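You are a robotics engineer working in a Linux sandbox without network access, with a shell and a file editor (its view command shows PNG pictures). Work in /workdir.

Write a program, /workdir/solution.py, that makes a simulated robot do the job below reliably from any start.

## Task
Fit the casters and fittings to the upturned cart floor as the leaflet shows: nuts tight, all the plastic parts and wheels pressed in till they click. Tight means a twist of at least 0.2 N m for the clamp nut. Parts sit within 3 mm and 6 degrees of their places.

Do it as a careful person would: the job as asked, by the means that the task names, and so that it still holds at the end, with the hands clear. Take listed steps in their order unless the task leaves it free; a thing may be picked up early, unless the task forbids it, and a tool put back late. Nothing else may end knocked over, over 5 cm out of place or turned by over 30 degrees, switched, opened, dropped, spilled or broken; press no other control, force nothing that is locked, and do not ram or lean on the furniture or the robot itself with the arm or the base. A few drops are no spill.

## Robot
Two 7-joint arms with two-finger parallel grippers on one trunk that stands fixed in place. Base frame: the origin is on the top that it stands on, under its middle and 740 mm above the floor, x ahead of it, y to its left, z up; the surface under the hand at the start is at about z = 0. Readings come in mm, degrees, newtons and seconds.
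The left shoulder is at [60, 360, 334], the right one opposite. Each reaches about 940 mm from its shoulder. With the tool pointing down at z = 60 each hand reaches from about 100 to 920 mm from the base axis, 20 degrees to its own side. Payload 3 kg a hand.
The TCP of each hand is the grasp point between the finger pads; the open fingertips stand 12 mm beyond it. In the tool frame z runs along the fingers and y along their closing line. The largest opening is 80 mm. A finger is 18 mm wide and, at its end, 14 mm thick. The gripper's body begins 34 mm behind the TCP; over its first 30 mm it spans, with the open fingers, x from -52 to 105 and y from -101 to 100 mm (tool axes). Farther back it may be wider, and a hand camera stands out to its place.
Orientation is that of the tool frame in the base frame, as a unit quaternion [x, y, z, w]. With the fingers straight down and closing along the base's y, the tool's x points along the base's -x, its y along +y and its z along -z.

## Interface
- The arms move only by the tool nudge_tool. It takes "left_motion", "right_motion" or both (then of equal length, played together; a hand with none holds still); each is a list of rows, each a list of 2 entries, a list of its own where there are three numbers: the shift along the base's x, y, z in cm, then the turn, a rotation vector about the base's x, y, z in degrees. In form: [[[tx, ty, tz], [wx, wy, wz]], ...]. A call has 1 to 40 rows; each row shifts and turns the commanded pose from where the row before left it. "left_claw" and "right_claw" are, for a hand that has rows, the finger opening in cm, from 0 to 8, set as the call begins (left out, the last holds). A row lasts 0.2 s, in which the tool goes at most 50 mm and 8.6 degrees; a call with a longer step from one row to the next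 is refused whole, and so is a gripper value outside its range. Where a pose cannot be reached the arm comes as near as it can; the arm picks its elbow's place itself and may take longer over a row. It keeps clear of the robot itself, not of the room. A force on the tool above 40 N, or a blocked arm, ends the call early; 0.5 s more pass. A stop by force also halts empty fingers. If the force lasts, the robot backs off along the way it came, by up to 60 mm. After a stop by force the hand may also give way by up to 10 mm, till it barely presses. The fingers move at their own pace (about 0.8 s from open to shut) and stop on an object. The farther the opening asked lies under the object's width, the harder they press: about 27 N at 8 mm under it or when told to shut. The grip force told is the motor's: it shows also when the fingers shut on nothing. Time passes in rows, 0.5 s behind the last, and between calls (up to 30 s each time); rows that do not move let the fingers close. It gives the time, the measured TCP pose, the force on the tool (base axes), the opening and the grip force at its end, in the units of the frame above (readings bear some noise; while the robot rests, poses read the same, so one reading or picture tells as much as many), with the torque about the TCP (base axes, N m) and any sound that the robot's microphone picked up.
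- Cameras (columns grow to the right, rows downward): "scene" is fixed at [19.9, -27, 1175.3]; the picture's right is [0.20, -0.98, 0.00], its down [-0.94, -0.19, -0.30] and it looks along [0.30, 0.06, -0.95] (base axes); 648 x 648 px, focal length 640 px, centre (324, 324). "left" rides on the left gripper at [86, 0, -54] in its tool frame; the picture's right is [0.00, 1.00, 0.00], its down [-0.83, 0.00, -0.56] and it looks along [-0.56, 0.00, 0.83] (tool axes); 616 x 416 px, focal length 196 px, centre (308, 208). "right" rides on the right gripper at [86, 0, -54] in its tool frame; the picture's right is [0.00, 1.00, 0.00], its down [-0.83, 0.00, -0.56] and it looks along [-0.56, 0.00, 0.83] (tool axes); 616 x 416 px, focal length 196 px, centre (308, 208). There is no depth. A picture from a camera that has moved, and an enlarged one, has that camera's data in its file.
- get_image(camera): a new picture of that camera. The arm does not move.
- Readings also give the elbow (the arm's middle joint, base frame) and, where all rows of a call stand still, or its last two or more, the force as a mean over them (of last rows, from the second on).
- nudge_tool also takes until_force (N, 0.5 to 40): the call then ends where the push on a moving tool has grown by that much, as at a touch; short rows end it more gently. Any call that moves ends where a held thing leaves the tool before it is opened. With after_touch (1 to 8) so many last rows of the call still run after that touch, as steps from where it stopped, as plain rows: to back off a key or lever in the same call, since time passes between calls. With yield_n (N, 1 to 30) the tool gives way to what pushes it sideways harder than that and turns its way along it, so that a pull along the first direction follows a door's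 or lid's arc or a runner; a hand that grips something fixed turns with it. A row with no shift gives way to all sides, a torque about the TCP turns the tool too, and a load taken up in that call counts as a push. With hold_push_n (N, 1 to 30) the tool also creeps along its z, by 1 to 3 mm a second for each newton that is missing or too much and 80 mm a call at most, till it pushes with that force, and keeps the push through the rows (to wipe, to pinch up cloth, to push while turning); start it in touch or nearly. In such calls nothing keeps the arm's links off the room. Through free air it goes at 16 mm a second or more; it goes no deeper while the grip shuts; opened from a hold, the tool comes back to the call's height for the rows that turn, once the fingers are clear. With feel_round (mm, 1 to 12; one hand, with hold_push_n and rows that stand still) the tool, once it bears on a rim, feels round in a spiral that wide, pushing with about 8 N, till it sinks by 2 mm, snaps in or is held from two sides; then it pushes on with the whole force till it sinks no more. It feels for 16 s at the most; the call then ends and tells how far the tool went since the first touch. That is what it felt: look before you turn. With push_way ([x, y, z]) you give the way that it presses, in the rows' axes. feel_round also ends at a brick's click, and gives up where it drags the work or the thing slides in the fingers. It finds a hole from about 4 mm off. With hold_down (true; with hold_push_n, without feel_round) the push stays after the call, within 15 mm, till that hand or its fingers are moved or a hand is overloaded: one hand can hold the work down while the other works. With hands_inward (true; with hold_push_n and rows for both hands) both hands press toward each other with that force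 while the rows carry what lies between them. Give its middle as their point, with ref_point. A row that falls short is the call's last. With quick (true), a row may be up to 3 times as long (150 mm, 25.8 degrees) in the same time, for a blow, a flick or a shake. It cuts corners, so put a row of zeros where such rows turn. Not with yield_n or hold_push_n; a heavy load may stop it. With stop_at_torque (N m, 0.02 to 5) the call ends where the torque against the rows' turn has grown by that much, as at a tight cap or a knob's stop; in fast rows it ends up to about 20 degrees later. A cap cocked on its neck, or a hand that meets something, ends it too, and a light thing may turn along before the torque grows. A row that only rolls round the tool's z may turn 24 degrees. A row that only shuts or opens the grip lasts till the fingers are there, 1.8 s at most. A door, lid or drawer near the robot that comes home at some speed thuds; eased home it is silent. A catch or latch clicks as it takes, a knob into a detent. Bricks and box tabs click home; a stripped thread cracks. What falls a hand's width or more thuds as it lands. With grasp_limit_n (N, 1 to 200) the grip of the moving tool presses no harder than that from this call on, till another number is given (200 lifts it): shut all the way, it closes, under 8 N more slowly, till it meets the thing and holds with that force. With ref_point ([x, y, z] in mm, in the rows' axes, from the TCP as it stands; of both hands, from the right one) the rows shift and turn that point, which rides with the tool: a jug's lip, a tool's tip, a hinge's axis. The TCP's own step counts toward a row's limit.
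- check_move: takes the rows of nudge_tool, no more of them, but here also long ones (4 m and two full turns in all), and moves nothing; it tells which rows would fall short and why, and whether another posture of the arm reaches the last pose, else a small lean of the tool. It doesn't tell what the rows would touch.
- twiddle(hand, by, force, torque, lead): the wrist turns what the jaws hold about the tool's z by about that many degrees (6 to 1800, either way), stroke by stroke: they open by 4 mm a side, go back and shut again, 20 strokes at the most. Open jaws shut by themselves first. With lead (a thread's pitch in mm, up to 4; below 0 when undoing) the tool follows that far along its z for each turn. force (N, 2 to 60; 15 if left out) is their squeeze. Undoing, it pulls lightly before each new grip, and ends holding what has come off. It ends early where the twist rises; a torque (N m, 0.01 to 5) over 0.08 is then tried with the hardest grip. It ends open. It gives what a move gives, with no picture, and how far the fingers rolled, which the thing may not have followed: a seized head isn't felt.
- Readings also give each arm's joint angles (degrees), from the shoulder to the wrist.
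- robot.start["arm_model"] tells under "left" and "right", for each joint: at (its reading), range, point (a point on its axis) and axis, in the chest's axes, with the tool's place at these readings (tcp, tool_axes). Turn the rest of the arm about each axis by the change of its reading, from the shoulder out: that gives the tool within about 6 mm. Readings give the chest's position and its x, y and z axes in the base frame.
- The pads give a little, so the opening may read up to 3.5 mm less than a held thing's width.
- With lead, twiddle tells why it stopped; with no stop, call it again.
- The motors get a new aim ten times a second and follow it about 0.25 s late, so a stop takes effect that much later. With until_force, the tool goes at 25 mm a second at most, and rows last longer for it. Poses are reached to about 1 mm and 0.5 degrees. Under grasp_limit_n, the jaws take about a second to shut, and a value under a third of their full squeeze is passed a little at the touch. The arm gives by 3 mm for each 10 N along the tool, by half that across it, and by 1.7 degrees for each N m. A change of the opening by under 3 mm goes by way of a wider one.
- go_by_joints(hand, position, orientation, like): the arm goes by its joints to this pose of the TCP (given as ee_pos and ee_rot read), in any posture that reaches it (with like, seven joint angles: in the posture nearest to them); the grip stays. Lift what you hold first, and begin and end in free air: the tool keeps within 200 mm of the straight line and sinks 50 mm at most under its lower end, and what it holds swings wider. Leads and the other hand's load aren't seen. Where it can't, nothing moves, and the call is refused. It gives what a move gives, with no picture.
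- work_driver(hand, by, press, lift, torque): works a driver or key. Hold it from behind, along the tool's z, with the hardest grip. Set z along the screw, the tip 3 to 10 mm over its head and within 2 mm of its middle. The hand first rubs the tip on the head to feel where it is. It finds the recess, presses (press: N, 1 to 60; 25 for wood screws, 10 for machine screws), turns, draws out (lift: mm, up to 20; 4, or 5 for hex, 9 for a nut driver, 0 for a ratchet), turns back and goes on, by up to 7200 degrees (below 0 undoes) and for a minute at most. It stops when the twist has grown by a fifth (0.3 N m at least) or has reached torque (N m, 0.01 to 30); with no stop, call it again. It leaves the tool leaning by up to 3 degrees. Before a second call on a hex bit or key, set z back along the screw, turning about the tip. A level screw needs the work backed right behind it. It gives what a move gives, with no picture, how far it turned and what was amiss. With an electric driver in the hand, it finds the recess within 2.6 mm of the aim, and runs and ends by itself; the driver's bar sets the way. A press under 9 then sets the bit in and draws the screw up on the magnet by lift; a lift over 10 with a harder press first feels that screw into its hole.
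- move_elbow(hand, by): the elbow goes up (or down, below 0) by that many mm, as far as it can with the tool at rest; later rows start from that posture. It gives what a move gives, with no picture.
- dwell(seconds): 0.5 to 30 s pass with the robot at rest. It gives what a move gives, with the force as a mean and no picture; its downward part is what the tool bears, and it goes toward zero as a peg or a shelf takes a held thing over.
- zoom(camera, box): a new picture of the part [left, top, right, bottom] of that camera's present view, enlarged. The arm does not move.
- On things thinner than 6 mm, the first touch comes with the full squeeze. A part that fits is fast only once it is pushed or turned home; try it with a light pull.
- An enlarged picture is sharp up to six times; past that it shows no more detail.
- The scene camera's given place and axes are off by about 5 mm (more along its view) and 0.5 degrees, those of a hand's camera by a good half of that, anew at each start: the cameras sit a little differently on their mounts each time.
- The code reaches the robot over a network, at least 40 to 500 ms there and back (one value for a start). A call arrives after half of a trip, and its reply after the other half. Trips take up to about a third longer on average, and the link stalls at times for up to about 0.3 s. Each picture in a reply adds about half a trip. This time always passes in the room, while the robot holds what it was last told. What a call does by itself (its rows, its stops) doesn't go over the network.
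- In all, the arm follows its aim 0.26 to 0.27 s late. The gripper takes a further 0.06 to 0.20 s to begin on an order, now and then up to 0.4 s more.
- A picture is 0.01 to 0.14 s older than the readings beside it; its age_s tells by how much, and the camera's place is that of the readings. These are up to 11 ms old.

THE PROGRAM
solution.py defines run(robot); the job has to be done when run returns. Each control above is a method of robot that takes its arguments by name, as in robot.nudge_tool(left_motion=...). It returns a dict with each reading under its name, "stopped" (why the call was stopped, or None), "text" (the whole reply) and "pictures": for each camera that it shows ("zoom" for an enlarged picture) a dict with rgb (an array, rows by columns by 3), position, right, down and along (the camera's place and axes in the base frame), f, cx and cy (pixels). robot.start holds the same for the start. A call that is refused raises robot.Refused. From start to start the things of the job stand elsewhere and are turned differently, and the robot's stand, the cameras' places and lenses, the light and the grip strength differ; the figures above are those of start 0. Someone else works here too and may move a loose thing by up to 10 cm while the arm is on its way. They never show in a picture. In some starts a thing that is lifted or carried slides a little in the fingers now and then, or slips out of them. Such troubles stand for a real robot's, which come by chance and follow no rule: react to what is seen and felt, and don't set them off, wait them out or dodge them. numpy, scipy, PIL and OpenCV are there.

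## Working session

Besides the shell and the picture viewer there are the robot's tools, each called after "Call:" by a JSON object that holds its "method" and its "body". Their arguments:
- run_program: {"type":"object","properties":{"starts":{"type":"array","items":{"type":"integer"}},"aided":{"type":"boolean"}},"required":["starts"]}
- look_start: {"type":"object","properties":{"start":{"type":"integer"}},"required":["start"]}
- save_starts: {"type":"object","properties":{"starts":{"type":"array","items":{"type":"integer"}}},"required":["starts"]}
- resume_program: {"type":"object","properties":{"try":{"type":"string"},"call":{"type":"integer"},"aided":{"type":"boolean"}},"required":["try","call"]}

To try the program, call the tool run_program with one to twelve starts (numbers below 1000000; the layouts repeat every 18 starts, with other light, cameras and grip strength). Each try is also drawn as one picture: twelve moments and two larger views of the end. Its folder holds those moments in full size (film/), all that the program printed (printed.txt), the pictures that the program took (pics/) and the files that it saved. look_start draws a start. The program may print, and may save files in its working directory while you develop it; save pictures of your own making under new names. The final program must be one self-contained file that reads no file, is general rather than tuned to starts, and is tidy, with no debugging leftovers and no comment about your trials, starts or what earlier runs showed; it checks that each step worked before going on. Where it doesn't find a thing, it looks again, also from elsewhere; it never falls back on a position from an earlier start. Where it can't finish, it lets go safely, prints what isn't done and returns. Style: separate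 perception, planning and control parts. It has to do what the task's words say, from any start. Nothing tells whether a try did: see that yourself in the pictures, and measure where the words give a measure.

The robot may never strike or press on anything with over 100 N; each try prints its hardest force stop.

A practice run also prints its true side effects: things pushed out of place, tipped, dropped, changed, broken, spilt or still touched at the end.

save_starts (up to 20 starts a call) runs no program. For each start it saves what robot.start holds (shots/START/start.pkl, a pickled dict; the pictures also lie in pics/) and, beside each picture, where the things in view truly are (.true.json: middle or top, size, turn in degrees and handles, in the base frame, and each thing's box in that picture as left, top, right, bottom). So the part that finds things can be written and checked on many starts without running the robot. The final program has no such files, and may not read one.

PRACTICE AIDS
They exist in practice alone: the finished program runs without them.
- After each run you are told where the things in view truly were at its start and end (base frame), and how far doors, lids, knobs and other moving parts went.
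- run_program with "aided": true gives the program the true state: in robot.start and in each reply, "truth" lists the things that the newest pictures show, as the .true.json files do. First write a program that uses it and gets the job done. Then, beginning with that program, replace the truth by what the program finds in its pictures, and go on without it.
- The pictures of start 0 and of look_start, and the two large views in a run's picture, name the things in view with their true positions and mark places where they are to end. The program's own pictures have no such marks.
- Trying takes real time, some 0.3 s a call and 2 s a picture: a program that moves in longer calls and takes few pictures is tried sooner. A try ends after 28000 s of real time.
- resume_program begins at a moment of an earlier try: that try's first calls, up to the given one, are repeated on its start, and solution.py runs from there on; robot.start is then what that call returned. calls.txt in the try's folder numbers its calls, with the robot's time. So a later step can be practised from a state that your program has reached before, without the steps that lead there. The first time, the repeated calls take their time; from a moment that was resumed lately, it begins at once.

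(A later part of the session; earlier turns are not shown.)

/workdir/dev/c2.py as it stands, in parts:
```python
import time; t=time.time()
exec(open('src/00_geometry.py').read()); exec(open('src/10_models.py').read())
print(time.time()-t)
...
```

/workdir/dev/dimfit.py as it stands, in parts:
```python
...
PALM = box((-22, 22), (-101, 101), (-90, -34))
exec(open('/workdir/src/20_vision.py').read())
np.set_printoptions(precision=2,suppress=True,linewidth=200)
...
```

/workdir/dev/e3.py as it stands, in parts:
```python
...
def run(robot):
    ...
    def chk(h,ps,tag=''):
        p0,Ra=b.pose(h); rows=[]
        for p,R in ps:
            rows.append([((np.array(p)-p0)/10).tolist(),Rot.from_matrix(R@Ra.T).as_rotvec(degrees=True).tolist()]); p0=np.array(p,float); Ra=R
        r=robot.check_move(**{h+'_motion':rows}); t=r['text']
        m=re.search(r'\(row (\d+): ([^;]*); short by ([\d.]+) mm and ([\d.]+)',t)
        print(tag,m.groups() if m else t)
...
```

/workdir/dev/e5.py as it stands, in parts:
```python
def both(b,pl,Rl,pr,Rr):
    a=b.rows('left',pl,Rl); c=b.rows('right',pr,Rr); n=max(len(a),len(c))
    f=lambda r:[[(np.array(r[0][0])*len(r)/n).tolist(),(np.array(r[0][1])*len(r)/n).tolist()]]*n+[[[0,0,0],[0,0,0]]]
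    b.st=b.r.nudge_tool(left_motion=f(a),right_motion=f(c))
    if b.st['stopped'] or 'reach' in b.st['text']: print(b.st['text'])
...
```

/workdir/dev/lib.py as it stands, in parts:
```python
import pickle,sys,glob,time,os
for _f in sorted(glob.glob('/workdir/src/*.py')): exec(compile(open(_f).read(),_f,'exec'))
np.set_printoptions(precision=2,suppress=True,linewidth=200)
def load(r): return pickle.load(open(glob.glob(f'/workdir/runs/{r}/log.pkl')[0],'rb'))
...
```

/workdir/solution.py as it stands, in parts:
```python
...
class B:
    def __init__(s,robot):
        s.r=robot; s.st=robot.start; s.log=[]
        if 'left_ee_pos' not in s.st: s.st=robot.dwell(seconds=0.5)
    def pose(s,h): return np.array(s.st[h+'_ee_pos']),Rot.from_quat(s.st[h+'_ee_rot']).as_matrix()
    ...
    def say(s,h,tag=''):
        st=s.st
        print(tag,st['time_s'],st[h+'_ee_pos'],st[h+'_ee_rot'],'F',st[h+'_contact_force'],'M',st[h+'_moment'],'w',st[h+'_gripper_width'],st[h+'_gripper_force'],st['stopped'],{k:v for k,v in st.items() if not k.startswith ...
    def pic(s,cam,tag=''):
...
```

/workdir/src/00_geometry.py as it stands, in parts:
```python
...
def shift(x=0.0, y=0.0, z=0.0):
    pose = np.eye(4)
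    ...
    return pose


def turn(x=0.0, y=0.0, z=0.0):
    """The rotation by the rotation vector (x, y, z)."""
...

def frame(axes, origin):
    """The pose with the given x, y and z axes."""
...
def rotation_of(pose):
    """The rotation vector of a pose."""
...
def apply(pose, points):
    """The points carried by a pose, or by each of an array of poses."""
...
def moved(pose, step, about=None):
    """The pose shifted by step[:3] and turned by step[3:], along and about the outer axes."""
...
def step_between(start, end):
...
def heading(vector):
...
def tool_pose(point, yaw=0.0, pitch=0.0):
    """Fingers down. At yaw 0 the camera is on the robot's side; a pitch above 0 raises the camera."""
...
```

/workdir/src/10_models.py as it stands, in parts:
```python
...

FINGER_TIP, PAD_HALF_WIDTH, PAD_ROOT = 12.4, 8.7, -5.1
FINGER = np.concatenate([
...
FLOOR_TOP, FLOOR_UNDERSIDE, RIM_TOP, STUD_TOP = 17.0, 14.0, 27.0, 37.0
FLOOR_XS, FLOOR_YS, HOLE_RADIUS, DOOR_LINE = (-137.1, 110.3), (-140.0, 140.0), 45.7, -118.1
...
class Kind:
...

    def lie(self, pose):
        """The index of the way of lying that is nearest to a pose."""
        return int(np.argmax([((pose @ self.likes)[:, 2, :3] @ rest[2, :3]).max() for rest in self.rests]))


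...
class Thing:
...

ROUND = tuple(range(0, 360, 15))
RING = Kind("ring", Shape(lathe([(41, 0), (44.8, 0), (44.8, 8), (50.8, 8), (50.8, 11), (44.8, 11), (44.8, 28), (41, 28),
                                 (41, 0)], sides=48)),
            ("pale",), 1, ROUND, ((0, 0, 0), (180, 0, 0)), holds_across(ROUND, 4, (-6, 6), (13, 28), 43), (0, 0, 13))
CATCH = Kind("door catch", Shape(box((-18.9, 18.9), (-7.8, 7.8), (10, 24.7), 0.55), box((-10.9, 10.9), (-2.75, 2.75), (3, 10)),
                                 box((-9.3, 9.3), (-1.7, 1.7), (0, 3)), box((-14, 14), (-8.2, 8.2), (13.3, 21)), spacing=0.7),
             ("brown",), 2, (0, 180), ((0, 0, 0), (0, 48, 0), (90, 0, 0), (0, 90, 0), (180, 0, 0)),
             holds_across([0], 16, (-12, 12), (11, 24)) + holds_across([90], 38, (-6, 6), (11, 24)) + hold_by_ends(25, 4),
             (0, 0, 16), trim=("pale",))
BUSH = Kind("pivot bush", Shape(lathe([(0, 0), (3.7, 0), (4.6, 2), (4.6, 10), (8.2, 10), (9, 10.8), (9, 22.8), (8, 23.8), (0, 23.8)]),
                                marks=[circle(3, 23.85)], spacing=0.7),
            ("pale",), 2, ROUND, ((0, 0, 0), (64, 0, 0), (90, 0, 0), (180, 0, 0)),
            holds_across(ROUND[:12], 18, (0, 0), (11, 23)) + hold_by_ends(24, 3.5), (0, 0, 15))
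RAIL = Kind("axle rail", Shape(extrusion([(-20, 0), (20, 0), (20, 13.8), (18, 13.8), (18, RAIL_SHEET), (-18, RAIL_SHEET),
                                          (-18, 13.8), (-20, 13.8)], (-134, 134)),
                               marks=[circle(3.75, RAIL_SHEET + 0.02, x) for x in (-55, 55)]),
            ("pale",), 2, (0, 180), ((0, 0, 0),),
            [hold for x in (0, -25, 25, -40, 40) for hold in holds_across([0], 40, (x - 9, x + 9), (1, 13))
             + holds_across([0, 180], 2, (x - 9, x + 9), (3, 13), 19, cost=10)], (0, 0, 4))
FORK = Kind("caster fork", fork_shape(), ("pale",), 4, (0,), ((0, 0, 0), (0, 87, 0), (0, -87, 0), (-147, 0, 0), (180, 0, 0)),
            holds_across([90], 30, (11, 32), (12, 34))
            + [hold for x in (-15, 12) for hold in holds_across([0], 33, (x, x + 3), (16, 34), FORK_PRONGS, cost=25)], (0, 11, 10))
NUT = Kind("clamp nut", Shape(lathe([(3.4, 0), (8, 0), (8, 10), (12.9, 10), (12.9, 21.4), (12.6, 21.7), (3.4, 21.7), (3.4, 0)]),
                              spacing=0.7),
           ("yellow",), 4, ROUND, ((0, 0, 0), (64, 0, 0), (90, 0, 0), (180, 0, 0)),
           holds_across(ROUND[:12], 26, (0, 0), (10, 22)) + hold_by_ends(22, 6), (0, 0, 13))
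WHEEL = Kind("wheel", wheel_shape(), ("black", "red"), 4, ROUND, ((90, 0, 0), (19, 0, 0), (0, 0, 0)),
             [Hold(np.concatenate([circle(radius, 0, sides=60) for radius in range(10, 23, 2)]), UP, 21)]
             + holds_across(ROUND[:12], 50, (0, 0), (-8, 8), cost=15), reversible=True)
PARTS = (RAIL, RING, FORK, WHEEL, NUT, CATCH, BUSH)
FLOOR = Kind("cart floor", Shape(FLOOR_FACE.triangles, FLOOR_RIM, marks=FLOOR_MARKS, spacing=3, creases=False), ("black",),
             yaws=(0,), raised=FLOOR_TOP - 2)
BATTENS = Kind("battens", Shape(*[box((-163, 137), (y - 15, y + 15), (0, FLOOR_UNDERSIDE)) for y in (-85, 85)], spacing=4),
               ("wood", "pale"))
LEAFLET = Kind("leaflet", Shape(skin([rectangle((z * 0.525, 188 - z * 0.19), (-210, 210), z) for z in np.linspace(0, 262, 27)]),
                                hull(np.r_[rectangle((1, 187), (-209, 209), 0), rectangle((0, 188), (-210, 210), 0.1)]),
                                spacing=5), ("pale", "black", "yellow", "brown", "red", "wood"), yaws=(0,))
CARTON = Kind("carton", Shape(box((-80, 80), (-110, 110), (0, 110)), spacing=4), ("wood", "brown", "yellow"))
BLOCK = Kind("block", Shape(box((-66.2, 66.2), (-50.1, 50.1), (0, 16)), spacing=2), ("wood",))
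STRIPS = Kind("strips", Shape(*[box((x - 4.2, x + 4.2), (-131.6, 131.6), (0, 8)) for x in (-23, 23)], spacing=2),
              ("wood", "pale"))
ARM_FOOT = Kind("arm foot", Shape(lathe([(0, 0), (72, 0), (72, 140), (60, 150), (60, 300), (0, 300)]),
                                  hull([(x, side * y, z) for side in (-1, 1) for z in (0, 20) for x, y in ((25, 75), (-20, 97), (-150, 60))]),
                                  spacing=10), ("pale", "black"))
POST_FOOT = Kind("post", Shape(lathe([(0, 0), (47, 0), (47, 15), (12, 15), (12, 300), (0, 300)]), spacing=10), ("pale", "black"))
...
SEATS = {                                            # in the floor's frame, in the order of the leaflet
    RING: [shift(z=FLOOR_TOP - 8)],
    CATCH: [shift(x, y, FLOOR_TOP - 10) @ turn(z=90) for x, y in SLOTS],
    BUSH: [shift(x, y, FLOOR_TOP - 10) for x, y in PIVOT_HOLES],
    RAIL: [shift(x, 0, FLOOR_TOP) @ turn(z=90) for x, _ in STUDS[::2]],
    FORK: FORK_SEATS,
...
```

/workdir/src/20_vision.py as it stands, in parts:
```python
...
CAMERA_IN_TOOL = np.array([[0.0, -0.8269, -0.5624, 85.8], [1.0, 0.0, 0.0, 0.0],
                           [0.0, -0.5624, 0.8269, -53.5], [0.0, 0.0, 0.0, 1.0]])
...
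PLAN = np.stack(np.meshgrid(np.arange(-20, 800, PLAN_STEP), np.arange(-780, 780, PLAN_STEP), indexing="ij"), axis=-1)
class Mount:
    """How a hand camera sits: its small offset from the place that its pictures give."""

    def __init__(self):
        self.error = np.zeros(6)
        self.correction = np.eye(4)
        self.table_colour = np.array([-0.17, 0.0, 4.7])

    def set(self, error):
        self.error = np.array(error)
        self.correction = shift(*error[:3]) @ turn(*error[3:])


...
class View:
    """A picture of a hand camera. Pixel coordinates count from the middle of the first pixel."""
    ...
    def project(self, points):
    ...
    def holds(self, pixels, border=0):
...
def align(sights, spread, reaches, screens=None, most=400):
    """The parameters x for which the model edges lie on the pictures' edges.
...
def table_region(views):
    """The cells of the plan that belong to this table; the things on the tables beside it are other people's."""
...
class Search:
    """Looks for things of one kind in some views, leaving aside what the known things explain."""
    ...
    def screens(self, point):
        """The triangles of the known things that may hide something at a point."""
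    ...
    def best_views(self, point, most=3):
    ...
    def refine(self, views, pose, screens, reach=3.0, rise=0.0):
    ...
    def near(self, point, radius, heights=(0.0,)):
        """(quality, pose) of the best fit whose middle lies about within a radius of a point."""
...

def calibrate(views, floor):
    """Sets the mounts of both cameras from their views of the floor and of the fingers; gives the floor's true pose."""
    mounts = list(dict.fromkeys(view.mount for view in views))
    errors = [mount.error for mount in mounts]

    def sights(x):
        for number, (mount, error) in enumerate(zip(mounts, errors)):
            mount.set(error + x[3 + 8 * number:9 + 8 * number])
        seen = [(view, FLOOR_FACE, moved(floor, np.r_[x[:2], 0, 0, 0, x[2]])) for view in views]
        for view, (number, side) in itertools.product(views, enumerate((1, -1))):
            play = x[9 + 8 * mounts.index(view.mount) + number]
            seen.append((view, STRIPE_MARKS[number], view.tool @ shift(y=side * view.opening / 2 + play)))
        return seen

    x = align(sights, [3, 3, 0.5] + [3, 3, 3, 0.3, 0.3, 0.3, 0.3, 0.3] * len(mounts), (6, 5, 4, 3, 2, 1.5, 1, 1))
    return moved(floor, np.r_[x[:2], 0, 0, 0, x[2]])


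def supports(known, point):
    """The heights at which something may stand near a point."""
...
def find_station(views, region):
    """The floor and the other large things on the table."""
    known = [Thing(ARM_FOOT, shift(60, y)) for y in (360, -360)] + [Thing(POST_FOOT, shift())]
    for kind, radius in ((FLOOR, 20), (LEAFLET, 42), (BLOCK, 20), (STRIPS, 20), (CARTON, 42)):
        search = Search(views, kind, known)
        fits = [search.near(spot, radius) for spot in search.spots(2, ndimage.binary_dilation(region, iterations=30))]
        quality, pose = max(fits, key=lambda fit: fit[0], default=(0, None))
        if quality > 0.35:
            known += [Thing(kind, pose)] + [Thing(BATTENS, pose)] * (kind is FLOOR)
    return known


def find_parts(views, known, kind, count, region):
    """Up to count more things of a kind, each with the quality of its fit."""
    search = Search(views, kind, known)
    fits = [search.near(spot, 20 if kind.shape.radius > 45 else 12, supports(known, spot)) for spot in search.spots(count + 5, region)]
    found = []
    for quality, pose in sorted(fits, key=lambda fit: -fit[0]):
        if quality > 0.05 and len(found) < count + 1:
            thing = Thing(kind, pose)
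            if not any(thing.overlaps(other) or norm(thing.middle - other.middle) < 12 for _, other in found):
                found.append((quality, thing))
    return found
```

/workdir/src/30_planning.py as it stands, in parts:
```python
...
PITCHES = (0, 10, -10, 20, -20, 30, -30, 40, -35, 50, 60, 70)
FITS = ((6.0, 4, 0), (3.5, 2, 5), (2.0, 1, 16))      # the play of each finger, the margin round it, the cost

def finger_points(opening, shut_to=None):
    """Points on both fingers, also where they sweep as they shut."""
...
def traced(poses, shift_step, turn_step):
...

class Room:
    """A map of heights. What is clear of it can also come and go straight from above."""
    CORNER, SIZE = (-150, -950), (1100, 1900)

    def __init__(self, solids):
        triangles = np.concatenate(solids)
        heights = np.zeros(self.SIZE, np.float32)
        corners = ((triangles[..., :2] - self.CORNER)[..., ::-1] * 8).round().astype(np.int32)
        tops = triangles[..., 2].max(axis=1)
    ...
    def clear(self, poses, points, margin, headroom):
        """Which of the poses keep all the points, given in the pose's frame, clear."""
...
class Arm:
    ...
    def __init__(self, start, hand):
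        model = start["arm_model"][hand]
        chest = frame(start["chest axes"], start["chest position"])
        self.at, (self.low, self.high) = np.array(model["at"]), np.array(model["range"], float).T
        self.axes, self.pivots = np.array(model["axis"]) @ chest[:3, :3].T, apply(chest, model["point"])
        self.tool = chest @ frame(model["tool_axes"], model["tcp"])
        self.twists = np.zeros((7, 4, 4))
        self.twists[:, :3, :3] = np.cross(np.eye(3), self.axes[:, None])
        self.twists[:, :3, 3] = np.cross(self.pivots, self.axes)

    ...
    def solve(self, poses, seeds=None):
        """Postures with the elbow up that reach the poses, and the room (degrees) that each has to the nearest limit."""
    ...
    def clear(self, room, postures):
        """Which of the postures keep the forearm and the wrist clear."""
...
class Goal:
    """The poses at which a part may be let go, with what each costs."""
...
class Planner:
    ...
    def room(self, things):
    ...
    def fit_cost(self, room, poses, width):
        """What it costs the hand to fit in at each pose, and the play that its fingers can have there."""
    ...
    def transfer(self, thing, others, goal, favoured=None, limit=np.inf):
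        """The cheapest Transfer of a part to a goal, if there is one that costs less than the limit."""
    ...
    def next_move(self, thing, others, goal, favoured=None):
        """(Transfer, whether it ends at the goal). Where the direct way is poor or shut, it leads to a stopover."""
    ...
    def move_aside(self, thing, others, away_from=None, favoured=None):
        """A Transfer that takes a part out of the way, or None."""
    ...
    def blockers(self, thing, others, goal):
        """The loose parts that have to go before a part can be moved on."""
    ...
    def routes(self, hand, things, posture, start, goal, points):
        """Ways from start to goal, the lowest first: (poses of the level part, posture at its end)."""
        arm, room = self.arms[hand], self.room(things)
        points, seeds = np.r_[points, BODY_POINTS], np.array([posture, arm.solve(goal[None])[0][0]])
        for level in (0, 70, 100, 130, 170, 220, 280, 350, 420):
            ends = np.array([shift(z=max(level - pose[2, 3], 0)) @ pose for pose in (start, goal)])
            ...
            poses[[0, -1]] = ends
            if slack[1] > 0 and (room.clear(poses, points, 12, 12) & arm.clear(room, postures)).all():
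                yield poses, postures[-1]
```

```bash
cd /workdir && python - <<'E'
s=open('src/10_models.py').read()
s=s.replace('''    def lie(self, pose):''','''    def nearest(self, pose, reference):
        """Of the poses that put the part alike, the one that is turned least from a reference."""
        alike = pose @ self.likes
        pose = alike[np.sum(alike[:, :3, :3] * reference[:3, :3], axis=(1, 2)).argmax()]
        return pose @ turn(z=rotation_of(inv(pose) @ reference)[2]) if self.yaws == ROUND else pose

    def lie(self, pose):''')
s=s.replace("ROUND = tuple(range(0, 360, 15))\n","").replace("FINGER_TIP, PAD_HALF_WIDTH","ROUND = tuple(range(0, 360, 15))\nFINGER_TIP, PAD_HALF_WIDTH",1)
open('src/10_models.py','w').write(s)
s=open('src/20_vision.py').read()
s+='''

def find_in_hand(view, kind, expected):
    """(quality, pose in the tool's frame) of a held part. It can shift and swivel between the pads, but little else."""
    def held(x):
        return view.tool @ moved(expected, x, np.zeros(3))
    step = align(lambda x: [(view, kind.shape, held(x))], [0.7, 0.5, 0.5, 0.3, 1.5, 0.5], (5, 4, 3, 2, 1.2, 0.8, 0.6, 0.6))
    return Search([view], kind, []).quality([view], held(step), None), inv(view.tool) @ held(step)
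'''
open('src/20_vision.py','w').write(s)
E
cat > src/40_control.py <<'E'

# ======================================================================================================
# Control
# ======================================================================================================

STILL = [[0.0, 0.0, 0.0], [0.0, 0.0, 0.0]]


class Trouble(Exception):
    """A step didn't go as planned."""


class Link:
    """The robot, with its newest readings and the sounds heard since they were last cleared."""

    def __init__(self, robot):
        self.robot, self.readings, self.heard = robot, robot.start, ""

    def call(self, control, **arguments):
        try:
            reply = getattr(self.robot, control)(**arguments)
        except self.robot.Refused as refusal:
            raise Trouble(f"{control} was refused: {refusal}") from refusal
        if "left_ee_pos" in reply:
            self.readings = reply
            self.heard += reply["text"]
        return reply


def rows_along(poses):
    steps = (step_between(start, end) for start, end in zip(poses, poses[1:]))
    return [[(step[:3] / 10).tolist(), step[3:].tolist()] for step in steps]


class Hand:
    """One arm with its gripper and its camera."""

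    def __init__(self, link, name):
        self.link, self.name, self.mount = link, name, Mount()
        self.lens = link.robot.start["pictures"][name]

    def read(self, what):
        return np.array(self.link.readings[f"{self.name}_{what}"], float)

    @property
    def pose(self):
        return frame(Rotation.from_quat(self.read("ee_rot")).as_matrix().T, self.read("ee_pos"))

    @property
    def opening(self):
        return float(self.read("gripper_width"))

    def play(self, rows, opening=None, **options):
        """Plays the rows; gives the reason if they were stopped."""
        if opening is not None:
            options[f"{self.name}_claw"] = float(np.clip(opening, 0, 80)) / 10
        for first in range(0, len(rows), 40):
            stopped = self.link.call("nudge_tool", **{f"{self.name}_motion": rows[first:first + 40]}, **options)["stopped"]
            if stopped:
                return stopped
        return None

    def rows_to(self, poses, shift_step=45.0, turn_step=8.0):
        return rows_along(traced([self.pose, *poses], shift_step, turn_step))

    def reaches(self, poses):
        rows = rows_along([self.pose, *poses])
        return "would fall short" not in self.link.call("check_move", **{f"{self.name}_motion": rows})["text"]

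    def move(self, *poses, speed=45.0, **options):
        """Goes through the poses; anything that keeps the tool from the last of them is Trouble."""
        stopped = self.play(self.rows_to(poses, speed), **options)
        miss = step_between(self.pose, poses[-1])
        if stopped or norm(miss[:3]) > 6 or norm(miss[3:]) > 4:
            raise Trouble(f"the {self.name} hand didn't get there: {stopped or 'it fell short'}")

    def settle(self, pose):
        """Takes out what is left between the tool and a pose."""
        for _ in range(4):
            miss = step_between(self.pose, pose)
            if norm(miss[:3]) < 0.3 and norm(miss[3:]) < 0.25:
                break
            self.play(self.rows_to([pose], 10, 3) + [STILL])

    def lower(self, pose, force, speed=5.0):
        """Goes toward a pose until it meets something; gives the height that is left."""
        self.play(self.rows_to([pose], speed), until_force=force)
        return self.pose[2, 3] - pose[2, 3]

    def push_down(self, force, seconds, **options):
        self.play([STILL] * round(seconds / 0.2), hold_push_n=force, push_way=[0, 0, -1], **options)

    def grip(self, opening):
        self.play([STILL], opening)
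        return self.opening

    def picture(self):
        return View(self.link.call("get_image", camera=self.name)["pictures"][self.name], self.mount, self.opening)

    def close_up(self, point, radius):
        """An enlarged picture of what lies within a radius of a point."""
        x, y, depth = apply(inv(self.pose @ CAMERA_IN_TOOL), point)
        size = np.array(self.lens["rgb"].shape[1::-1])
        half = size / 2 * np.clip(2 * self.lens["f"] * radius / max(depth, 1) / size[1], 1 / 6, 1)
        middle = np.clip(size / 2 + self.lens["f"] * np.array([x, y]) / max(depth, 1), half, size - half)
        reply = self.link.call("zoom", camera=self.name, box=np.r_[middle - half, middle + half].round().astype(int).tolist())
        return View(reply["pictures"]["zoom"], self.mount, self.opening)


def move_both(hands, poses):
    """Takes both hands straight to their poses at once."""
    steps = [step_between(hand.pose, pose) for hand, pose in zip(hands, poses)]
    count = int(max(max(norm(step[:3]) / 45, norm(step[3:]) / 8) for step in steps)) + 1
    rows = {f"{hand.name}_motion": [[(step[:3] / 10 / count).tolist(), (step[3:] / count).tolist()]] * count + [STILL] * 2
            for hand, step in zip(hands, steps)}
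    stopped = hands[0].link.call("nudge_tool", **rows, left_claw=8, right_claw=8)["stopped"]
    if stopped:
        raise Trouble(f"the hands were stopped: {stopped}")
E
cat > src/50_job.py <<'E'

# ======================================================================================================
# The job
# ======================================================================================================

SWEEP = ((380, 450, -170, 250), (560, 450, -170, 290), (560, 150, -490, 290), (380, 150, -490, 250))   # x, left y, right y, z
PARKED = {"left": tool_pose((290, 700, 340), 55), "right": tool_pose((290, -700, 340), -55)}
SURE, SEEN = 0.5, 0.36                               # the quality of a fit that needs no second look, and of one that counts
HOVER = 60.0


@dataclass
class Fitting:
    """How a kind of part goes into its seat."""
    depth: float                                     # from the first possible touch down to the seat
    let_go: tuple = (0,)                             # the heights over the seat at which the fingers may open
    lean: float = 56.0
    press_opening: float = None                      # of the fingers as they press it home


FITTINGS = {RING: Fitting(8, press_opening=78), CATCH: Fitting(10, press_opening=0), BUSH: Fitting(10, (3, 5), press_opening=0),
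            RAIL: Fitting(20, (0, 4, 8, 12)), FORK: Fitting(18), NUT: Fitting(15.5, lean=2), WHEEL: Fitting(12, press_opening=0)}


class Job:
    def __init__(self, robot):
        self.link, self.planner = Link(robot), Planner(robot.start)
        self.hands = {name: Hand(self.link, name) for name in HANDS}
        self.things, self.floor, self.active = [], None, None

    def others(self, thing):
        return [other for other in self.things if other is not thing]

    def loose(self, kinds=PARTS):
        return [thing for thing in self.things if thing.kind in kinds and not thing.fitted]

    def missing(self, kind):
        return kind.count - sum(thing.kind is kind for thing in self.things)

    # ---------------------------------------------------------------- getting about

    def travel(self, hand, goal, held=None, opening=None):
        """Takes a hand over everything to a pose. held is the part in the hand with its pose in the tool's frame."""
        points = np.r_[finger_points(hand.opening), finger_points(hand.opening if opening is None else opening)]
        if held:
            points = np.r_[points, apply(held[1], held[0].kind.shape.skin)]
        things = self.others(held and held[0])
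        for _ in range(2):
            routes = self.planner.routes(hand.name, things, hand.read("joint angles"), hand.pose, goal, points)
            for poses, _ in itertools.islice(routes, 3):
                if hand.reaches([*poses, goal]):
                    if poses[0, 2, 3] > hand.pose[2, 3] + 2:
                        hand.move(poses[0])
                    hand.move(*thinned(poses), opening=opening)
                    if poses[-1, 2, 3] > goal[2, 3] + 2:
                        hand.move(goal)
                    return
            self.ease(hand, points, things)
        self.planner.shunned.append((hand.name, goal))
        raise Trouble(f"the {hand.name} hand finds no way")

    def ease(self, hand, points, things):
        """Lifts the hand and brings the arm back into the posture that the planner reckons with."""
        pose = shift(z=max(0, 200 - hand.pose[2, 3])) @ hand.pose
        hand.play(hand.rows_to([pose]))
        posture = self.planner.arms[hand.name].solve(pose[None])[0][0]
        self.link.call("go_by_joints", hand=hand.name, position=pose[:3, 3].tolist(),
                       orientation=Rotation.from_matrix(pose[:3, :3]).as_quat().tolist(), like=posture.tolist())

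    def use(self, name):
        """The hand of that name, with the other one out of its way."""
        if name != self.active:
            other = HANDS[name == "left"]
            self.travel(self.hands[other], PARKED[other], opening=80)
            self.active = name
        return self.hands[name]

    # ---------------------------------------------------------------- looking

    def sweep(self):
        """Pictures of the whole table."""
        hands, views = list(self.hands.values()), []
        if self.floor is None:
            move_both(hands, [shift(min(0, 470 - hand.pose[0, 3]), 0, max(0, 290 - hand.pose[2, 3])) @ hand.pose for hand in hands])
        else:
            self.travel(self.use("right"), tool_pose((SWEEP[0][0], *SWEEP[0][2:]), 0, 30), opening=80)
            self.travel(hands[0], tool_pose((*SWEEP[0][:2], SWEEP[0][3]), 0, 30))
        self.active = None
        for x, *ys, z in SWEEP:
            move_both(hands, [tool_pose((x, y, z), 0, 30) for y in ys])
            views += [hand.picture() for hand in hands]
        return views

    def look_at(self, point, distance, radius, yaw=None, pitch=30, names=None):
        """A picture of a point from about a distance, yaw and pitch."""
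        options = list(itertools.product(range(0, 360, 20), (-15, 0, 15, 30, 45, 60), (1, 1.25, 1.6)))
        poses = np.array([tool_pose(point, a, b) @ shift(*-distance * far * CAMERA_IN_TOOL[:3, 2] - CAMERA_IN_TOOL[:3, 3])
                          for a, b, far in options])
        costs = np.array([0.2 * abs(b - pitch) + 15 * far + (0.2 * abs((a - yaw + 180) % 360 - 180) if yaw is not None else 0)
                          for a, b, far in options])
        costs[poses[:, 2, 3] < 75] = np.inf
        stance = self.planner.stance(self.things, poses, costs, 80, 15, names or sorted(HANDS, key=lambda name: name != self.active))
        if stance is None:
            raise Trouble("there is no place to look from")
        hand = self.use(stance[0])
        self.travel(hand, stance[1], opening=80)
        hand.play([STILL] * 2)
        return hand.close_up(point, radius)

    def refit(self, views, thing, radius=9):
        """Whether the views show a loose part about where it is believed to be; if so, its pose is brought up to date."""
        others = self.others(thing)
        quality, pose = Search(views, thing.kind, others).near(thing.middle, radius, supports(others, thing.middle))
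        if quality > SEEN:
            thing.pose = thing.kind.nearest(pose, thing.pose)
        return quality > SEEN

    def get_bearings(self):
        """Finds the floor and what stands round it, and calibrates both cameras on the floor."""
        views = self.sweep()
        self.planner.region = table_region(views)
        self.things = find_station(views, self.planner.region)
        if not any(thing.kind is FLOOR for thing in self.things):
            raise Trouble("the cart floor is not to be seen")
        floor, close = next(thing.pose for thing in self.things if thing.kind is FLOOR), []
        for name, side in (("right", 1), ("left", -1)):
            for x, yaw, pitch, distance in ((0, 130, 30, 220), (0, 60, 30, 220), (0, -40, 10, 220), (-60, 0, 20, 170)):
                close.append(self.look_at(apply(floor, (x, 0, FLOOR_TOP)), distance, 0.65 * distance, side * yaw, pitch, [name]))
        self.floor = calibrate(close, floor)
        self.things = [Thing(thing.kind, self.floor if thing.kind in (FLOOR, BATTENS) else thing.pose) for thing in self.things]
        for thing in self.things:
            if thing.kind in (BLOCK, STRIPS, LEAFLET, CARTON):
                search = Search(views, thing.kind, self.others(thing))
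                thing.pose = search.refine(search.best_views(thing.middle), thing.pose, None, 5)
        return views

    def take_stock(self, views, hints=()):
        """Finds all the loose parts anew. While some are missing, it looks again from other places."""
        self.things = [thing for thing in self.things if thing not in self.loose()]
        rows = PLAN[self.planner.region]
        corners = [np.r_[x, y, 0] for x in (130, 660, 400) for y in np.linspace(rows[:, 1].min() + 110, rows[:, 1].max() - 110, 4)]
        doubted = []
        for place in [None, *hints, *corners]:
            try:
                if place is not None:
                    views = views + [self.look_at(place, 230, 230)]
                for kind in PARTS:
                    for quality, thing in find_parts(views, self.things, kind, self.missing(kind), self.planner.region):
                        if not self.missing(kind) or any(other.kind is kind and norm(other.middle - thing.middle) < 12 for other in doubted):
                            continue
                        if quality < SURE:
                            doubted.append(Thing(kind, thing.pose))
                            views = views + [self.look_at(thing.middle, 170, kind.shape.radius + 40)]
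                        if quality >= SURE or self.refit(views[-1:], thing, 14):
                            self.things.append(thing)
            except Trouble:
                continue
            if not any(self.missing(kind) for kind in PARTS):
                break

    # ---------------------------------------------------------------- handling

    def pick(self, thing, plan):
        """Takes a part and lifts it; gives its pose in the tool's frame, or None if the plan no longer suits what is seen."""
        hand, before = self.use(plan.hand), thing.pose
        self.travel(hand, shift(z=HOVER) @ thing.pose @ plan.grip, opening=80)
        hand.play([STILL])
        views = [hand.close_up(thing.middle, thing.kind.shape.radius + 30)]
        if not self.refit(views, thing):
            raise Trouble(f"the {thing.kind.name} is not where it was")
        for other in self.loose():
            if other is not thing and views[0].holds(views[0].project(other.middle), 30):
                search = Search(views, other.kind, self.others(other))
                pose = search.refine(views, other.pose, search.screens(other.middle))
                if search.quality(views, pose, search.screens(other.middle)) > SURE:
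                    other.pose = pose
        tool = thing.pose @ plan.grip
        play = self.planner.fit_cost(self.planner.room(self.others(thing)), tool[None], plan.width)[1][0]
        change = step_between(before, thing.pose)
        if not play or norm(change[3:]) > 12 or norm(change[:3]) > (1.5 if plan.way_out else 12):
            return None
        if not hand.reaches([shift(z=HOVER) @ tool, tool] + [thing.pose @ pose @ plan.grip for pose in plan.way_out]):
            self.planner.shunned.append((hand.name, tool))
            return None
        above = shift(z=np.clip(apply(thing.pose, thing.kind.shape.corners)[:, 2].max() + 22 - tool[2, 3], 12, HOVER)) @ tool
        hand.move(shift(z=HOVER) @ tool, opening=plan.width + 2 * play)
        hand.lower(above, 4)
        hand.settle(above)
        if hand.lower(tool, 4) > 2.5:
            self.planner.shunned.append((hand.name, tool))
            hand.move(shift(z=HOVER) @ tool)
            raise Trouble(f"the fingers met something on the way down to the {thing.kind.name}")
        hand.settle(tool)
        if not plan.width - 7 < hand.grip(0) < plan.width + 3 or hand.opening < 0.8:
            hand.grip(plan.width + 2 * play)
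            hand.move(shift(z=HOVER) @ tool)
            raise Trouble(f"the fingers didn't get the {thing.kind.name}")
        if plan.way_out:
            hand.move(*[thing.pose @ pose @ plan.grip for pose in plan.way_out], speed=5, until_force=12)
        hand.move(shift(z=30) @ hand.pose, speed=10)
        return inv(plan.grip)

    def see_in_hand(self, hand, thing, in_hand):
        view = hand.close_up(apply(hand.pose @ in_hand, thing.kind.shape.middle), thing.kind.shape.radius * 1.1 + 6)
        quality, in_hand = find_in_hand(view, thing.kind, in_hand)
        return in_hand

    def bring(self, thing, plan, in_hand, height):
        """Brings a held part to a height over the plan's target; gives the tool's pose for the target."""
        hand = self.hands[plan.hand]
        self.travel(hand, shift(z=height + 8) @ plan.target @ plan.grip, (thing, in_hand))
        hand.play([STILL])
        in_hand = thing.kind.nearest(self.see_in_hand(hand, thing, in_hand), in_hand)
        tool = plan.target @ inv(in_hand)
        hand.settle(shift(z=height) @ tool)
        return tool

    def let_go(self, hand, plan):
        hand.grip(plan.width + 2 * plan.release_play)
        hand.move(shift(z=45) @ hand.pose, speed=15)

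    def set_aside(self, thing, plan):
        in_hand = self.pick(thing, plan)
        if in_hand is not None:
            hand = self.hands[plan.hand]
            tool = self.bring(thing, plan, in_hand, 6)
            hand.lower(shift(z=-1) @ tool, 1.5, speed=1)
            self.let_go(hand, plan)
            thing.pose = plan.target

    def fit(self, thing, plan, seat):
        in_hand = self.pick(thing, plan)
        if in_hand is None:
            return
        hand, fitting = self.hands[plan.hand], FITTINGS[thing.kind]
        raised = plan.target[2, 3] - seat[2, 3]
        tool = self.bring(thing, plan, in_hand, fitting.depth - raised + 3)
        self.insert(hand, thing, plan, tool, raised)
        thing.pose, thing.fitted = seat, True
        if fitting.press_opening is not None:
            self.press(thing, fitting)

    def insert(self, hand, thing, plan, tool, raised):
        left = hand.lower(shift(z=-2 * (not raised)) @ tool, 6, speed=2)
        if thing.kind is NUT:
            hand.push_down(5, 1)
            for _ in range(4):
                reply = self.link.call("twiddle", hand=hand.name, by=1800, lead=1.0, torque=0.3)
        elif not raised:
            hand.push_down(10, 1.4)
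            hand.push_down(20, 1.4)
        self.let_go(hand, plan)

    def press(self, thing, fitting):
        top = apply(thing.pose, thing.kind.shape.corners)[:, 2].max()
        poses = np.array([tool_pose((*thing.middle[:2], top + FINGER_TIP), yaw) for yaw in range(0, 360, 15)])
        turns = norm(rotation_of(poses @ inv(self.hands[self.active].pose)), axis=1)
        name, pose = self.planner.stance(self.others(thing), poses, 0.03 * turns, fitting.press_opening, 2, [self.active])
        hand = self.use(name)
        self.travel(hand, shift(z=35) @ pose, opening=fitting.press_opening)
        hand.settle(shift(z=14) @ pose)
        hand.lower(pose, 3, speed=2)
        for force in (10, 20, 30):
            hand.push_down(force, 1.4)
        hand.move(shift(z=45) @ pose, speed=15)
        hand.close_up(thing.middle, thing.kind.shape.radius + 20)

    # ---------------------------------------------------------------- the steps

    def advance(self, kind, seat):
        """Makes the next move toward a part of the kind in the seat."""
        planner, fitting = self.planner, FITTINGS[kind]
        goal = Goal(np.array([shift(z=height) @ seat @ like for like in kind.likes for height in fitting.let_go]),
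                    np.tile(0.8 * np.array(fitting.let_go), len(kind.likes)), fitting.lean, True)
        for thing in self.loose():
            if thing.kind is not kind and norm((thing.middle - self.floor[:3, 3])[:2]) < HOLE_RADIUS:
                return self.set_aside(thing, planner.move_aside(thing, self.others(thing), favoured=self.active))
        direct = {thing: planner.transfer(thing, self.others(thing), goal, self.active) for thing in self.loose([kind])}
        for thing in sorted(direct, key=lambda thing: direct[thing].cost if direct[thing] else np.inf):
            plan, final = planner.next_move(thing, self.others(thing), goal, self.active)
            if plan:
                return self.fit(thing, plan, seat) if final else self.set_aside(thing, plan)
        for thing in direct:
            for other in planner.blockers(thing, self.others(thing), goal):
                plan = planner.move_aside(other, self.others(other), thing.middle, self.active)
                if plan:
                    return self.set_aside(other, plan)
        raise Trouble(f"no {kind.name} can be taken")

    def work(self):
        if self.floor is None:
            self.take_stock(self.get_bearings())
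        for kind, seats in SEATS.items():
            for number, seat in enumerate(seats):
                for _ in range(6):
                    if sum(thing.kind is kind and thing.fitted for thing in self.things) > number:
                        break
                    self.advance(kind, self.floor @ seat)


def run(robot):
    Job(robot).work()
E
python - <<'E'
s=open('/workdir/src/30_planning.py').read()
s=s.replace('''class Room:''','''def thinned(poses):
    """As few of the poses as rows of full length allow."""
    steps = np.array([step_between(start, end) for start, end in zip(poses, poses[1:])])
    stride = max(1, int(1 / max(norm(steps[:, :3], axis=1).max() / 45, norm(steps[:, 3:], axis=1).max() / 8, 1e-3)))
    return poses[:0:-stride][::-1]


class Room:''')
s=s.replace("if slack[1] > 0 and (room.clear(poses, points, 12, 12) & arm.clear(room, postures)).all():","""high = norm(ends[0, :2, 3] - ends[1, :2, 3]) < 40 or apply(poses, points)[..., 2].min() > TALLEST_PART + 5
            if slack[1] > 0 and high and (room.clear(poses, points, 12, 10) & arm.clear(room, postures)).all():""")
s=s.replace("FITS = (","TALLEST_PART = 50.0\nFITS = (")
s=s.replace("for level in (0, 70, 100, 130, 170, 220, 280, 350, 420):","for level in (0, 70, 85, 100, 115, 135, 170, 220, 280, 350, 420):")
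open('/workdir/src/30_planning.py','w').write(s)
s=open('/workdir/src/20_vision.py').read()
s=s.replace('''    search = Search(views, kind, known)
    fits = [search.near(spot, 20 if''','''    if not count:
        return []
    search = Search(views, kind, known)
    fits = [search.near(spot, 20 if''')
open('/workdir/src/20_vision.py','w').write(s)
E
cat > dev/harness.py <<'E'

# ---- development harness ----
import pickle, time, traceback, os, re, glob
np.set_printoptions(precision=2, suppress=True, linewidth=250)
KINDS = {k.name: k for k in PARTS + (FLOOR, BATTENS, LEAFLET, CARTON, BLOCK, STRIPS, ARM_FOOT, POST_FOOT)}
class D: n = 0; t0 = time.time(); log = None; views = 0; t = 0
def dlog(*a):
    D.log.write(f"[{D.n} t{D.t:.0f} r{time.time()-D.t0:.0f}] " + ' '.join(str(x) for x in a) + '\n'); D.log.flush()
def yp(T): return f"({T[0,3]:.1f},{T[1,3]:.1f},{T[2,3]:.1f} y{(heading(T[:3,1])+90)%360-180:.1f} p{np.degrees(np.arctan2(T[2,0],-T[2,2])):.1f})"
def fmt(x):
    if isinstance(x, Thing): return f"{x.kind.name}@{x.middle.round(1)}L{x.kind.lie(x.pose)}"
    if isinstance(x, Transfer): return f"<{x.hand} c{x.cost:.0f} w{x.width} p{x.play},{x.release_play} o{len(x.way_out)} to{yp(x.target@x.grip)}>"
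    if isinstance(x, np.ndarray) and x.shape == (4, 4): return yp(x)
    if isinstance(x, (Kind, Hand)): return x.name
    if isinstance(x, (float, np.floating)): return f"{x:.2f}"
    if isinstance(x, (tuple, list)) and len(x) < 7: return '[' + ','.join(fmt(y) for y in x) + ']'
    if isinstance(x, (int, str, bool, np.bool_, type(None))) or isinstance(x, np.ndarray) and x.size < 8: return str(x)
    return '.'
def trace(owner, name, before=False):
    f = getattr(owner, name) if owner else globals()[name]
    def g(*a, **k):
        args = ','.join(fmt(x) for x in a[1 if owner else 0:])
        if before: dlog('>', name, args)
        try: r = f(*a, **k)
        except Trouble as e:
            dlog('!', name, 'TROUBLE', e); raise
        if not before: dlog('=', name, args, '->', fmt(r))
        return r
    if owner: setattr(owner, name, g)
    else: globals()[name] = g
class Proxy:
    def __init__(s, robot): s.r = robot; s.start = robot.start; s.Refused = robot.Refused
    def __getattr__(s, name):
        def call(**k):
            D.n += 1
            try: r = getattr(s.r, name)(**k)
            except s.Refused as e:
                dlog('REFUSED', name, e); raise
            D.t = r.get('time_s', D.t)
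            o = {a: b for a, b in k.items() if not a.endswith('motion') and a not in ('position', 'orientation', 'like', 'push_way', 'box')}
            h = k.get('hand') or ('left' if 'left_motion' in k else 'right')
            if 'left_ee_pos' in r:
                T = frame(Rotation.from_quat(r[h+'_ee_rot']).as_matrix().T, r[h+'_ee_pos'])
                rows = k.get(h+'_motion', []); tot = np.sum([x[0] for x in rows], axis=0)*10 if rows else ''
                extra = [l for l in r['text'].split('\n') if l.strip() and not re.match(r'\s*(left_|right_|chest |time_s)', l)]
                dlog('  ', name[:5], h[0], len(rows), tot, o or '', yp(T), 'F', r[h+'_contact_force'], 'M', r[h+'_moment'], 'w', r[h+'_gripper_width'], r['stopped'] or '', ' | '.join(extra)[:400],
                     {a: b for a, b in r.items() if not a.startswith(('left', 'right', 'chest', 'time_s', 'text', 'truth', 'pictures', 'stopped'))} or '')
            elif name == 'check_move':
                if 'every row is in reach' not in r['text']: dlog('   check', h, r['text'][:300].replace('\n', ' '))
            return r
        return call
_init = View.__init__
def _view(s, picture, mount, opening):
    _init(s, picture, mount, opening); s.id = D.n
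    if D.log: pickle.dump((picture, mount.error, mount.table_colour, opening), open(f'v{D.n}.pkl', 'wb')); dlog('   view', D.n)
View.__init__ = _view
def checkpoint(job):
    pickle.dump(dict(things=[(t.kind.name, t.pose, t.fitted) for t in job.things], floor=job.floor, active=job.active, region=np.packbits(job.planner.region),
                     mounts={n: (h.mount.error, h.mount.table_colour) for n, h in job.hands.items()}, n=D.n, start={k: v for k, v in job.link.robot.start.items() if k != 'pictures'},
                     lens={n: dict(h.lens, rgb=np.zeros(h.lens['rgb'].shape[:2]+(0,))) for n, h in job.hands.items()}, readings=job.link.readings), open(f'cp{D.n}.pkl', 'wb'))
def restore(robot, path):
    c = pickle.load(open(path, 'rb')); robot.start = dict(c['start'], pictures=c['lens']); job = Job(robot); D.n = c['n']
    job.things = [Thing(KINDS[a], b, f) for a, b, f in c['things']]; job.floor = c['floor']; job.active = c['active']; job.link.readings = c['readings']
    job.planner.region = np.unpackbits(c['region'])[:PLAN.shape[0]*PLAN.shape[1]].reshape(PLAN.shape[:2]) > 0
    for n, (e, tc) in c['mounts'].items(): job.hands[n].mount.set(e); job.hands[n].mount.table_colour = tc
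    return job
_advance = Job.advance
def _adv(s, kind, seat):
    checkpoint(s); dlog('CP', kind.name, seat[:3, 3])
    if STOP and kind.name in STOP: raise SystemExit
    return _advance(s, kind, seat)
Job.advance = _adv
_fih = find_in_hand
def find_in_hand(view, kind, expected):
    r = _fih(view, kind, expected); d = step_between(expected, r[1]); d[:3] = apply(r[1], kind.shape.middle) - apply(expected, kind.shape.middle)
    pickle.dump((kind.name, expected, r[1]), open(f'h{view.id}.pkl', 'wb')); dlog('= in_hand', kind.name, f'q{r[0]:.2f}', d); return r
_near = Search.near
def _nr(s, point, radius, heights=(0.0,)):
    r = _near(s, point, radius, heights)
    if len(s.views) == 1: dlog('= near', s.kind.name, f'q{r[0]:.2f}', r[1] is not None and fmt(Thing(s.kind, r[1])), 'was', np.round(point, 1))
    return r
Search.near = _nr
for n in ('pick', 'fit', 'set_aside', 'press', 'ease', 'take_stock', 'look_at', 'bring', 'insert'):
    if hasattr(Job, n): trace(Job, n, True)
for n in ('find_parts', 'calibrate'): trace(None, n)
trace(Hand, 'settle', True)
def run(robot):
    D.log = open('log.txt', 'w'); robot = Proxy(robot); cv2.setNumThreads(1)
    job = restore(robot, RESUME) if RESUME else Job(robot)
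    try: (globals().get('experiment') or Job.work)(job)
    except SystemExit: pass
    except Exception: traceback.print_exc(); dlog(traceback.format_exc())
    dlog('mounts', [h.mount.error for h in job.hands.values()])
    print('fitted', sum(t.fitted for t in job.things), 'calls', D.n, f'sim {D.t:.0f} real {time.time()-D.t0:.0f}')
E
cat > build.py <<'E'
import sys,glob
s=''.join(open(f).read() for f in sorted(glob.glob('/workdir/src/*.py')))
a=dict(x.split('=',1) for x in sys.argv[1:] if '=' in x)
if 'final' not in sys.argv:
    cp=a.get('cp'); cp=cp and glob.glob(f"/workdir/runs/{cp.split(':')[0]}*/cp{cp.split(':')[1]}.pkl")[0]
    s+=f"\nRESUME={cp!r}\nSTOP={a.get('stop','').replace('_',' ').split(',') if 'stop' in a else None!r}\n"+open('/workdir/dev/harness.py').read()+(open(a['x']).read() if 'x' in a else '')
compile(s,'solution.py','exec'); open('/workdir/solution.py','w').write(s)
E
python build.py; cat dev/c9a.txt dev/c9b.txt
```

```text
1 [block wheel 9 L0>0 0>0 w21 o0] [stop bush 36 L0>0 60>60 w18 o0] 132s
14 [hole fork 7 L0>0 0>0 w30 o7] [block wheel 5 L0>0 0>0 w21 o0] [stop catch 14 L2>2 0>0 w38 o0] [stop catch 27 L2>0 -35>55 w38 o0] rail 32 L0 0>0 w2 p6 o1 126s
10 [stop bush 31 L3>2 -20>48 w18 o0] [stop bush 25 L2>0 -30>60 w18 o0] fork 13 L0 0>0 w30 p4 o1 [stop nut 10 L0>0 -10>-10 w26 o0] 67s
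```

Call:
{"method": "run_program", "body": {"starts": [2,16]}}

```text
start 2: the program ran to its end; ended at 175 s after 82 calls; force stops 0; side effects: none; picture: runs/011_start2/film.png
truly, at the start (base frame, mm): axle rail middle [391.0, 520.0, 7.0], turned -90.0 degrees; axle rail middle [547.0, 497.0, 7.0], turned -109.0 degrees; caster fork middle [195.0, 193.0, 20.0], turned -102.0 degrees; caster fork middle [311.0, 266.0, 20.0], turned -75.0 degrees; caster fork middle [435.0, 293.0, 20.0], turned -44.0 degrees; caster fork middle [240.0, 428.0, 20.0], turned 106.0 degrees; canister ring middle [483.0, -98.0, 14.0], turned -91.0 degrees; door catch middle [370.0, -125.0, 13.0], turned -8.0 degrees; door catch middle [279.0, -424.0, 13.0], turned 81.0 degrees; pivot bush middle [453.0, -183.0, 12.0], turned 11.0 degrees; pivot bush middle [338.0, -404.0, 12.0], turned -143.0 degrees; clamp nut middle [158.0, -5.0, 11.0], turned 60.0 degrees; clamp nut middle [221.0, 131.0, 11.0], turned -58.0 degrees; clamp nut middle [359.0, -294.0, 11.0], turned 88.0 degrees; clamp nut middle [567.0, -212.0, 11.0], turned -2.0 degrees; small wheel middle [141.0, -150.0, 25.0], turned 10.0 degrees
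truly, at the end (base frame, mm): axle rail middle [391.0, 520.0, 7.0], turned -90.0 degrees; axle rail middle [547.0, 497.0, 7.0], turned -109.0 degrees; caster fork middle [195.0, 193.0, 20.0], turned -102.0 degrees; caster fork middle [311.0, 266.0, 20.0], turned -75.0 degrees; caster fork middle [435.0, 293.0, 20.0], turned -44.0 degrees; caster fork middle [240.0, 428.0, 20.0], turned 106.0 degrees; canister ring middle [427.0, 96.0, 23.0], turned -32.0 degrees; door catch middle [370.0, -125.0, 13.0], turned -8.0 degrees; door catch middle [279.0, -424.0, 13.0], turned 81.0 degrees; pivot bush middle [453.0, -183.0, 12.0], turned 11.0 degrees; pivot bush middle [338.0, -404.0, 12.0], turned -143.0 degrees; clamp nut middle [158.0, -5.0, 11.0], turned 60.0 degrees; clamp nut middle [221.0, 131.0, 11.0], turned -58.0 degrees; clamp nut middle [359.0, -294.0, 11.0], turned 88.0 degrees; clamp nut middle [567.0, -212.0, 11.0], turned -2.0 degrees; small wheel middle [141.0, -150.0, 25.0], turned 10.0 degrees
Traceback (most recent call last):
  File "solution.py", line 1748, in run
    try: (globals().get('experiment') or Job.work)(job)
         ~~~~~~~~~~~~~~~~~~~~~~~~~~~~~~~~~~~~~~~~~^^^^^
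  File "solution.py", line 1651, in work
    self.advance(kind, self.floor @ seat)
    ~~~~~~~~~~~~^^^^^^^^^^^^^^^^^^^^^^^^^
  File "solution.py", line 1729, in _adv
    return _advance(s, kind, seat)
  File "solution.py", line 1635, in advance
    return self.fit(thing, plan, seat) if final else self.set_aside(thing, plan)
           ~~~~~~~~^^^^^^^^^^^^^^^^^^^
  File "solution.py", line 1682, in g
    try: r = f(*a, **k)
             ~^^^^^^^^^
  File "solution.py", line 1591, in fit
    self.insert(hand, thing, plan, tool, raised)
    ~~~~~~~~~~~^^^^^^^^^^^^^^^^^^^^^^^^^^^^^^^^^
  File "solution.py", line 1682, in g
    try: r = f(*a, **k)
             ~^^^^^^^^^
  File "solution.py", line 1605, in insert
    self.let_go(hand, plan)
    ~~~~~~~~~~~^^^^^^^^^^^^
  File "solution.py", line 1573, in let_go
    hand.move(shift(z=45) @ hand.pose, speed=15)
    ~~~~~~~~~^^^^^^^^^^^^^^^^^^^^^^^^^^^^^^^^^^^
  File "solution.py", line 1310, in move
    raise Trouble(f"the {self.name} hand didn't get there: {stopped or 'it fell short'}")
<run_path>.Trouble: the left hand didn't get there: it fell short
fitted 0 calls 82 sim 174 real 209

start 16: the program ran to its end; ended at 38 s after 17 calls; force stops 0; side effects: none; picture: runs/011_start16/film.png
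truly, at the start (base frame, mm): axle rail middle [373.0, 397.0, 7.0], turned 88.0 degrees; axle rail middle [540.0, 365.0, 7.0], turned 90.0 degrees; caster fork middle [303.0, 190.0, 20.0], turned 16.0 degrees; caster fork middle [179.0, 147.0, 20.0], turned -175.0 degrees; caster fork middle [260.0, 318.0, 20.0], turned 78.0 degrees; caster fork middle [269.0, 449.0, 20.0], turned -166.0 degrees; canister ring middle [455.0, -218.0, 14.0], turned 85.0 degrees; door catch middle [336.0, -369.0, 13.0], turned 14.0 degrees; door catch middle [263.0, -168.0, 13.0], turned -10.0 degrees; pivot bush middle [599.0, -398.0, 12.0], turned -93.0 degrees; pivot bush middle [548.0, -257.0, 12.0], turned -20.0 degrees; clamp nut middle [353.0, -192.0, 11.0], turned -125.0 degrees; clamp nut middle [247.0, 32.0, 11.0], turned -162.0 degrees; clamp nut middle [568.0, -514.0, 11.0], turned -20.0 degrees; clamp nut middle [633.0, -311.0, 11.0], turned -132.0 degrees; small wheel middle [379.0, -460.0, 25.0], turned 145.0 degrees
truly, at the end (base frame, mm): axle rail middle [373.0, 397.0, 7.0], turned 88.0 degrees; axle rail middle [540.0, 365.0, 7.0], turned 90.0 degrees; caster fork middle [303.0, 190.0, 20.0], turned 16.0 degrees; caster fork middle [179.0, 147.0, 20.0], turned -175.0 degrees; caster fork middle [260.0, 318.0, 20.0], turned 78.0 degrees; caster fork middle [269.0, 449.0, 20.0], turned -166.0 degrees; canister ring middle [455.0, -218.0, 14.0], turned 85.0 degrees; door catch middle [336.0, -369.0, 13.0], turned 14.0 degrees; door catch middle [263.0, -168.0, 13.0], turned -10.0 degrees; pivot bush middle [599.0, -398.0, 12.0], turned -93.0 degrees; pivot bush middle [548.0, -257.0, 12.0], turned -20.0 degrees; clamp nut middle [353.0, -192.0, 11.0], turned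 -125.0 degrees; clamp nut middle [247.0, 32.0, 11.0], turned -162.0 degrees; clamp nut middle [633.0, -311.0, 11.0], turned -132.0 degrees; small wheel middle [379.0, -460.0, 25.0], turned 145.0 degrees; small wheel middle [141.0, -192.0, 25.0], turned 161.0 degrees
Traceback (most recent call last):
  File "solution.py", line 1748, in run
    try: (globals().get('experiment') or Job.work)(job)
         ~~~~~~~~~~~~~~~~~~~~~~~~~~~~~~~~~~~~~~~~~^^^^^
  File "solution.py", line 1645, in work
    self.take_stock(self.get_bearings())
                    ~~~~~~~~~~~~~~~~~^^
  File "solution.py", line 1481, in get_bearings
    close.append(self.look_at(apply(floor, (x, 0, FLOOR_TOP)), distance, 0.65 * distance, side * yaw, pitch, [name]))
                 ~~~~~~~~~~~~^^^^^^^^^^^^^^^^^^^^^^^^^^^^^^^^^^^^^^^^^^^^^^^^^^^^^^^^^^^^^^^^^^^^^^^^^^^^^^^^^^^^^^^
  File "solution.py", line 1682, in g
    try: r = f(*a, **k)
             ~^^^^^^^^^
  File "solution.py", line 1459, in look_at
    self.travel(hand, stance[1], opening=80)
    ~~~~~~~~~~~^^^^^^^^^^^^^^^^^^^^^^^^^^^^^
  File "solution.py", line 1407, in travel
    hand.move(*thinned(poses), opening=opening)
    ~~~~~~~~~^^^^^^^^^^^^^^^^^^^^^^^^^^^^^^^^^^
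  File "solution.py", line 1310, in move
    raise Trouble(f"the {self.name} hand didn't get there: {stopped or 'it fell short'}")
<run_path>.Trouble: the right hand didn't get there: it fell short
fitted 0 calls 17 sim 38 real 53
```

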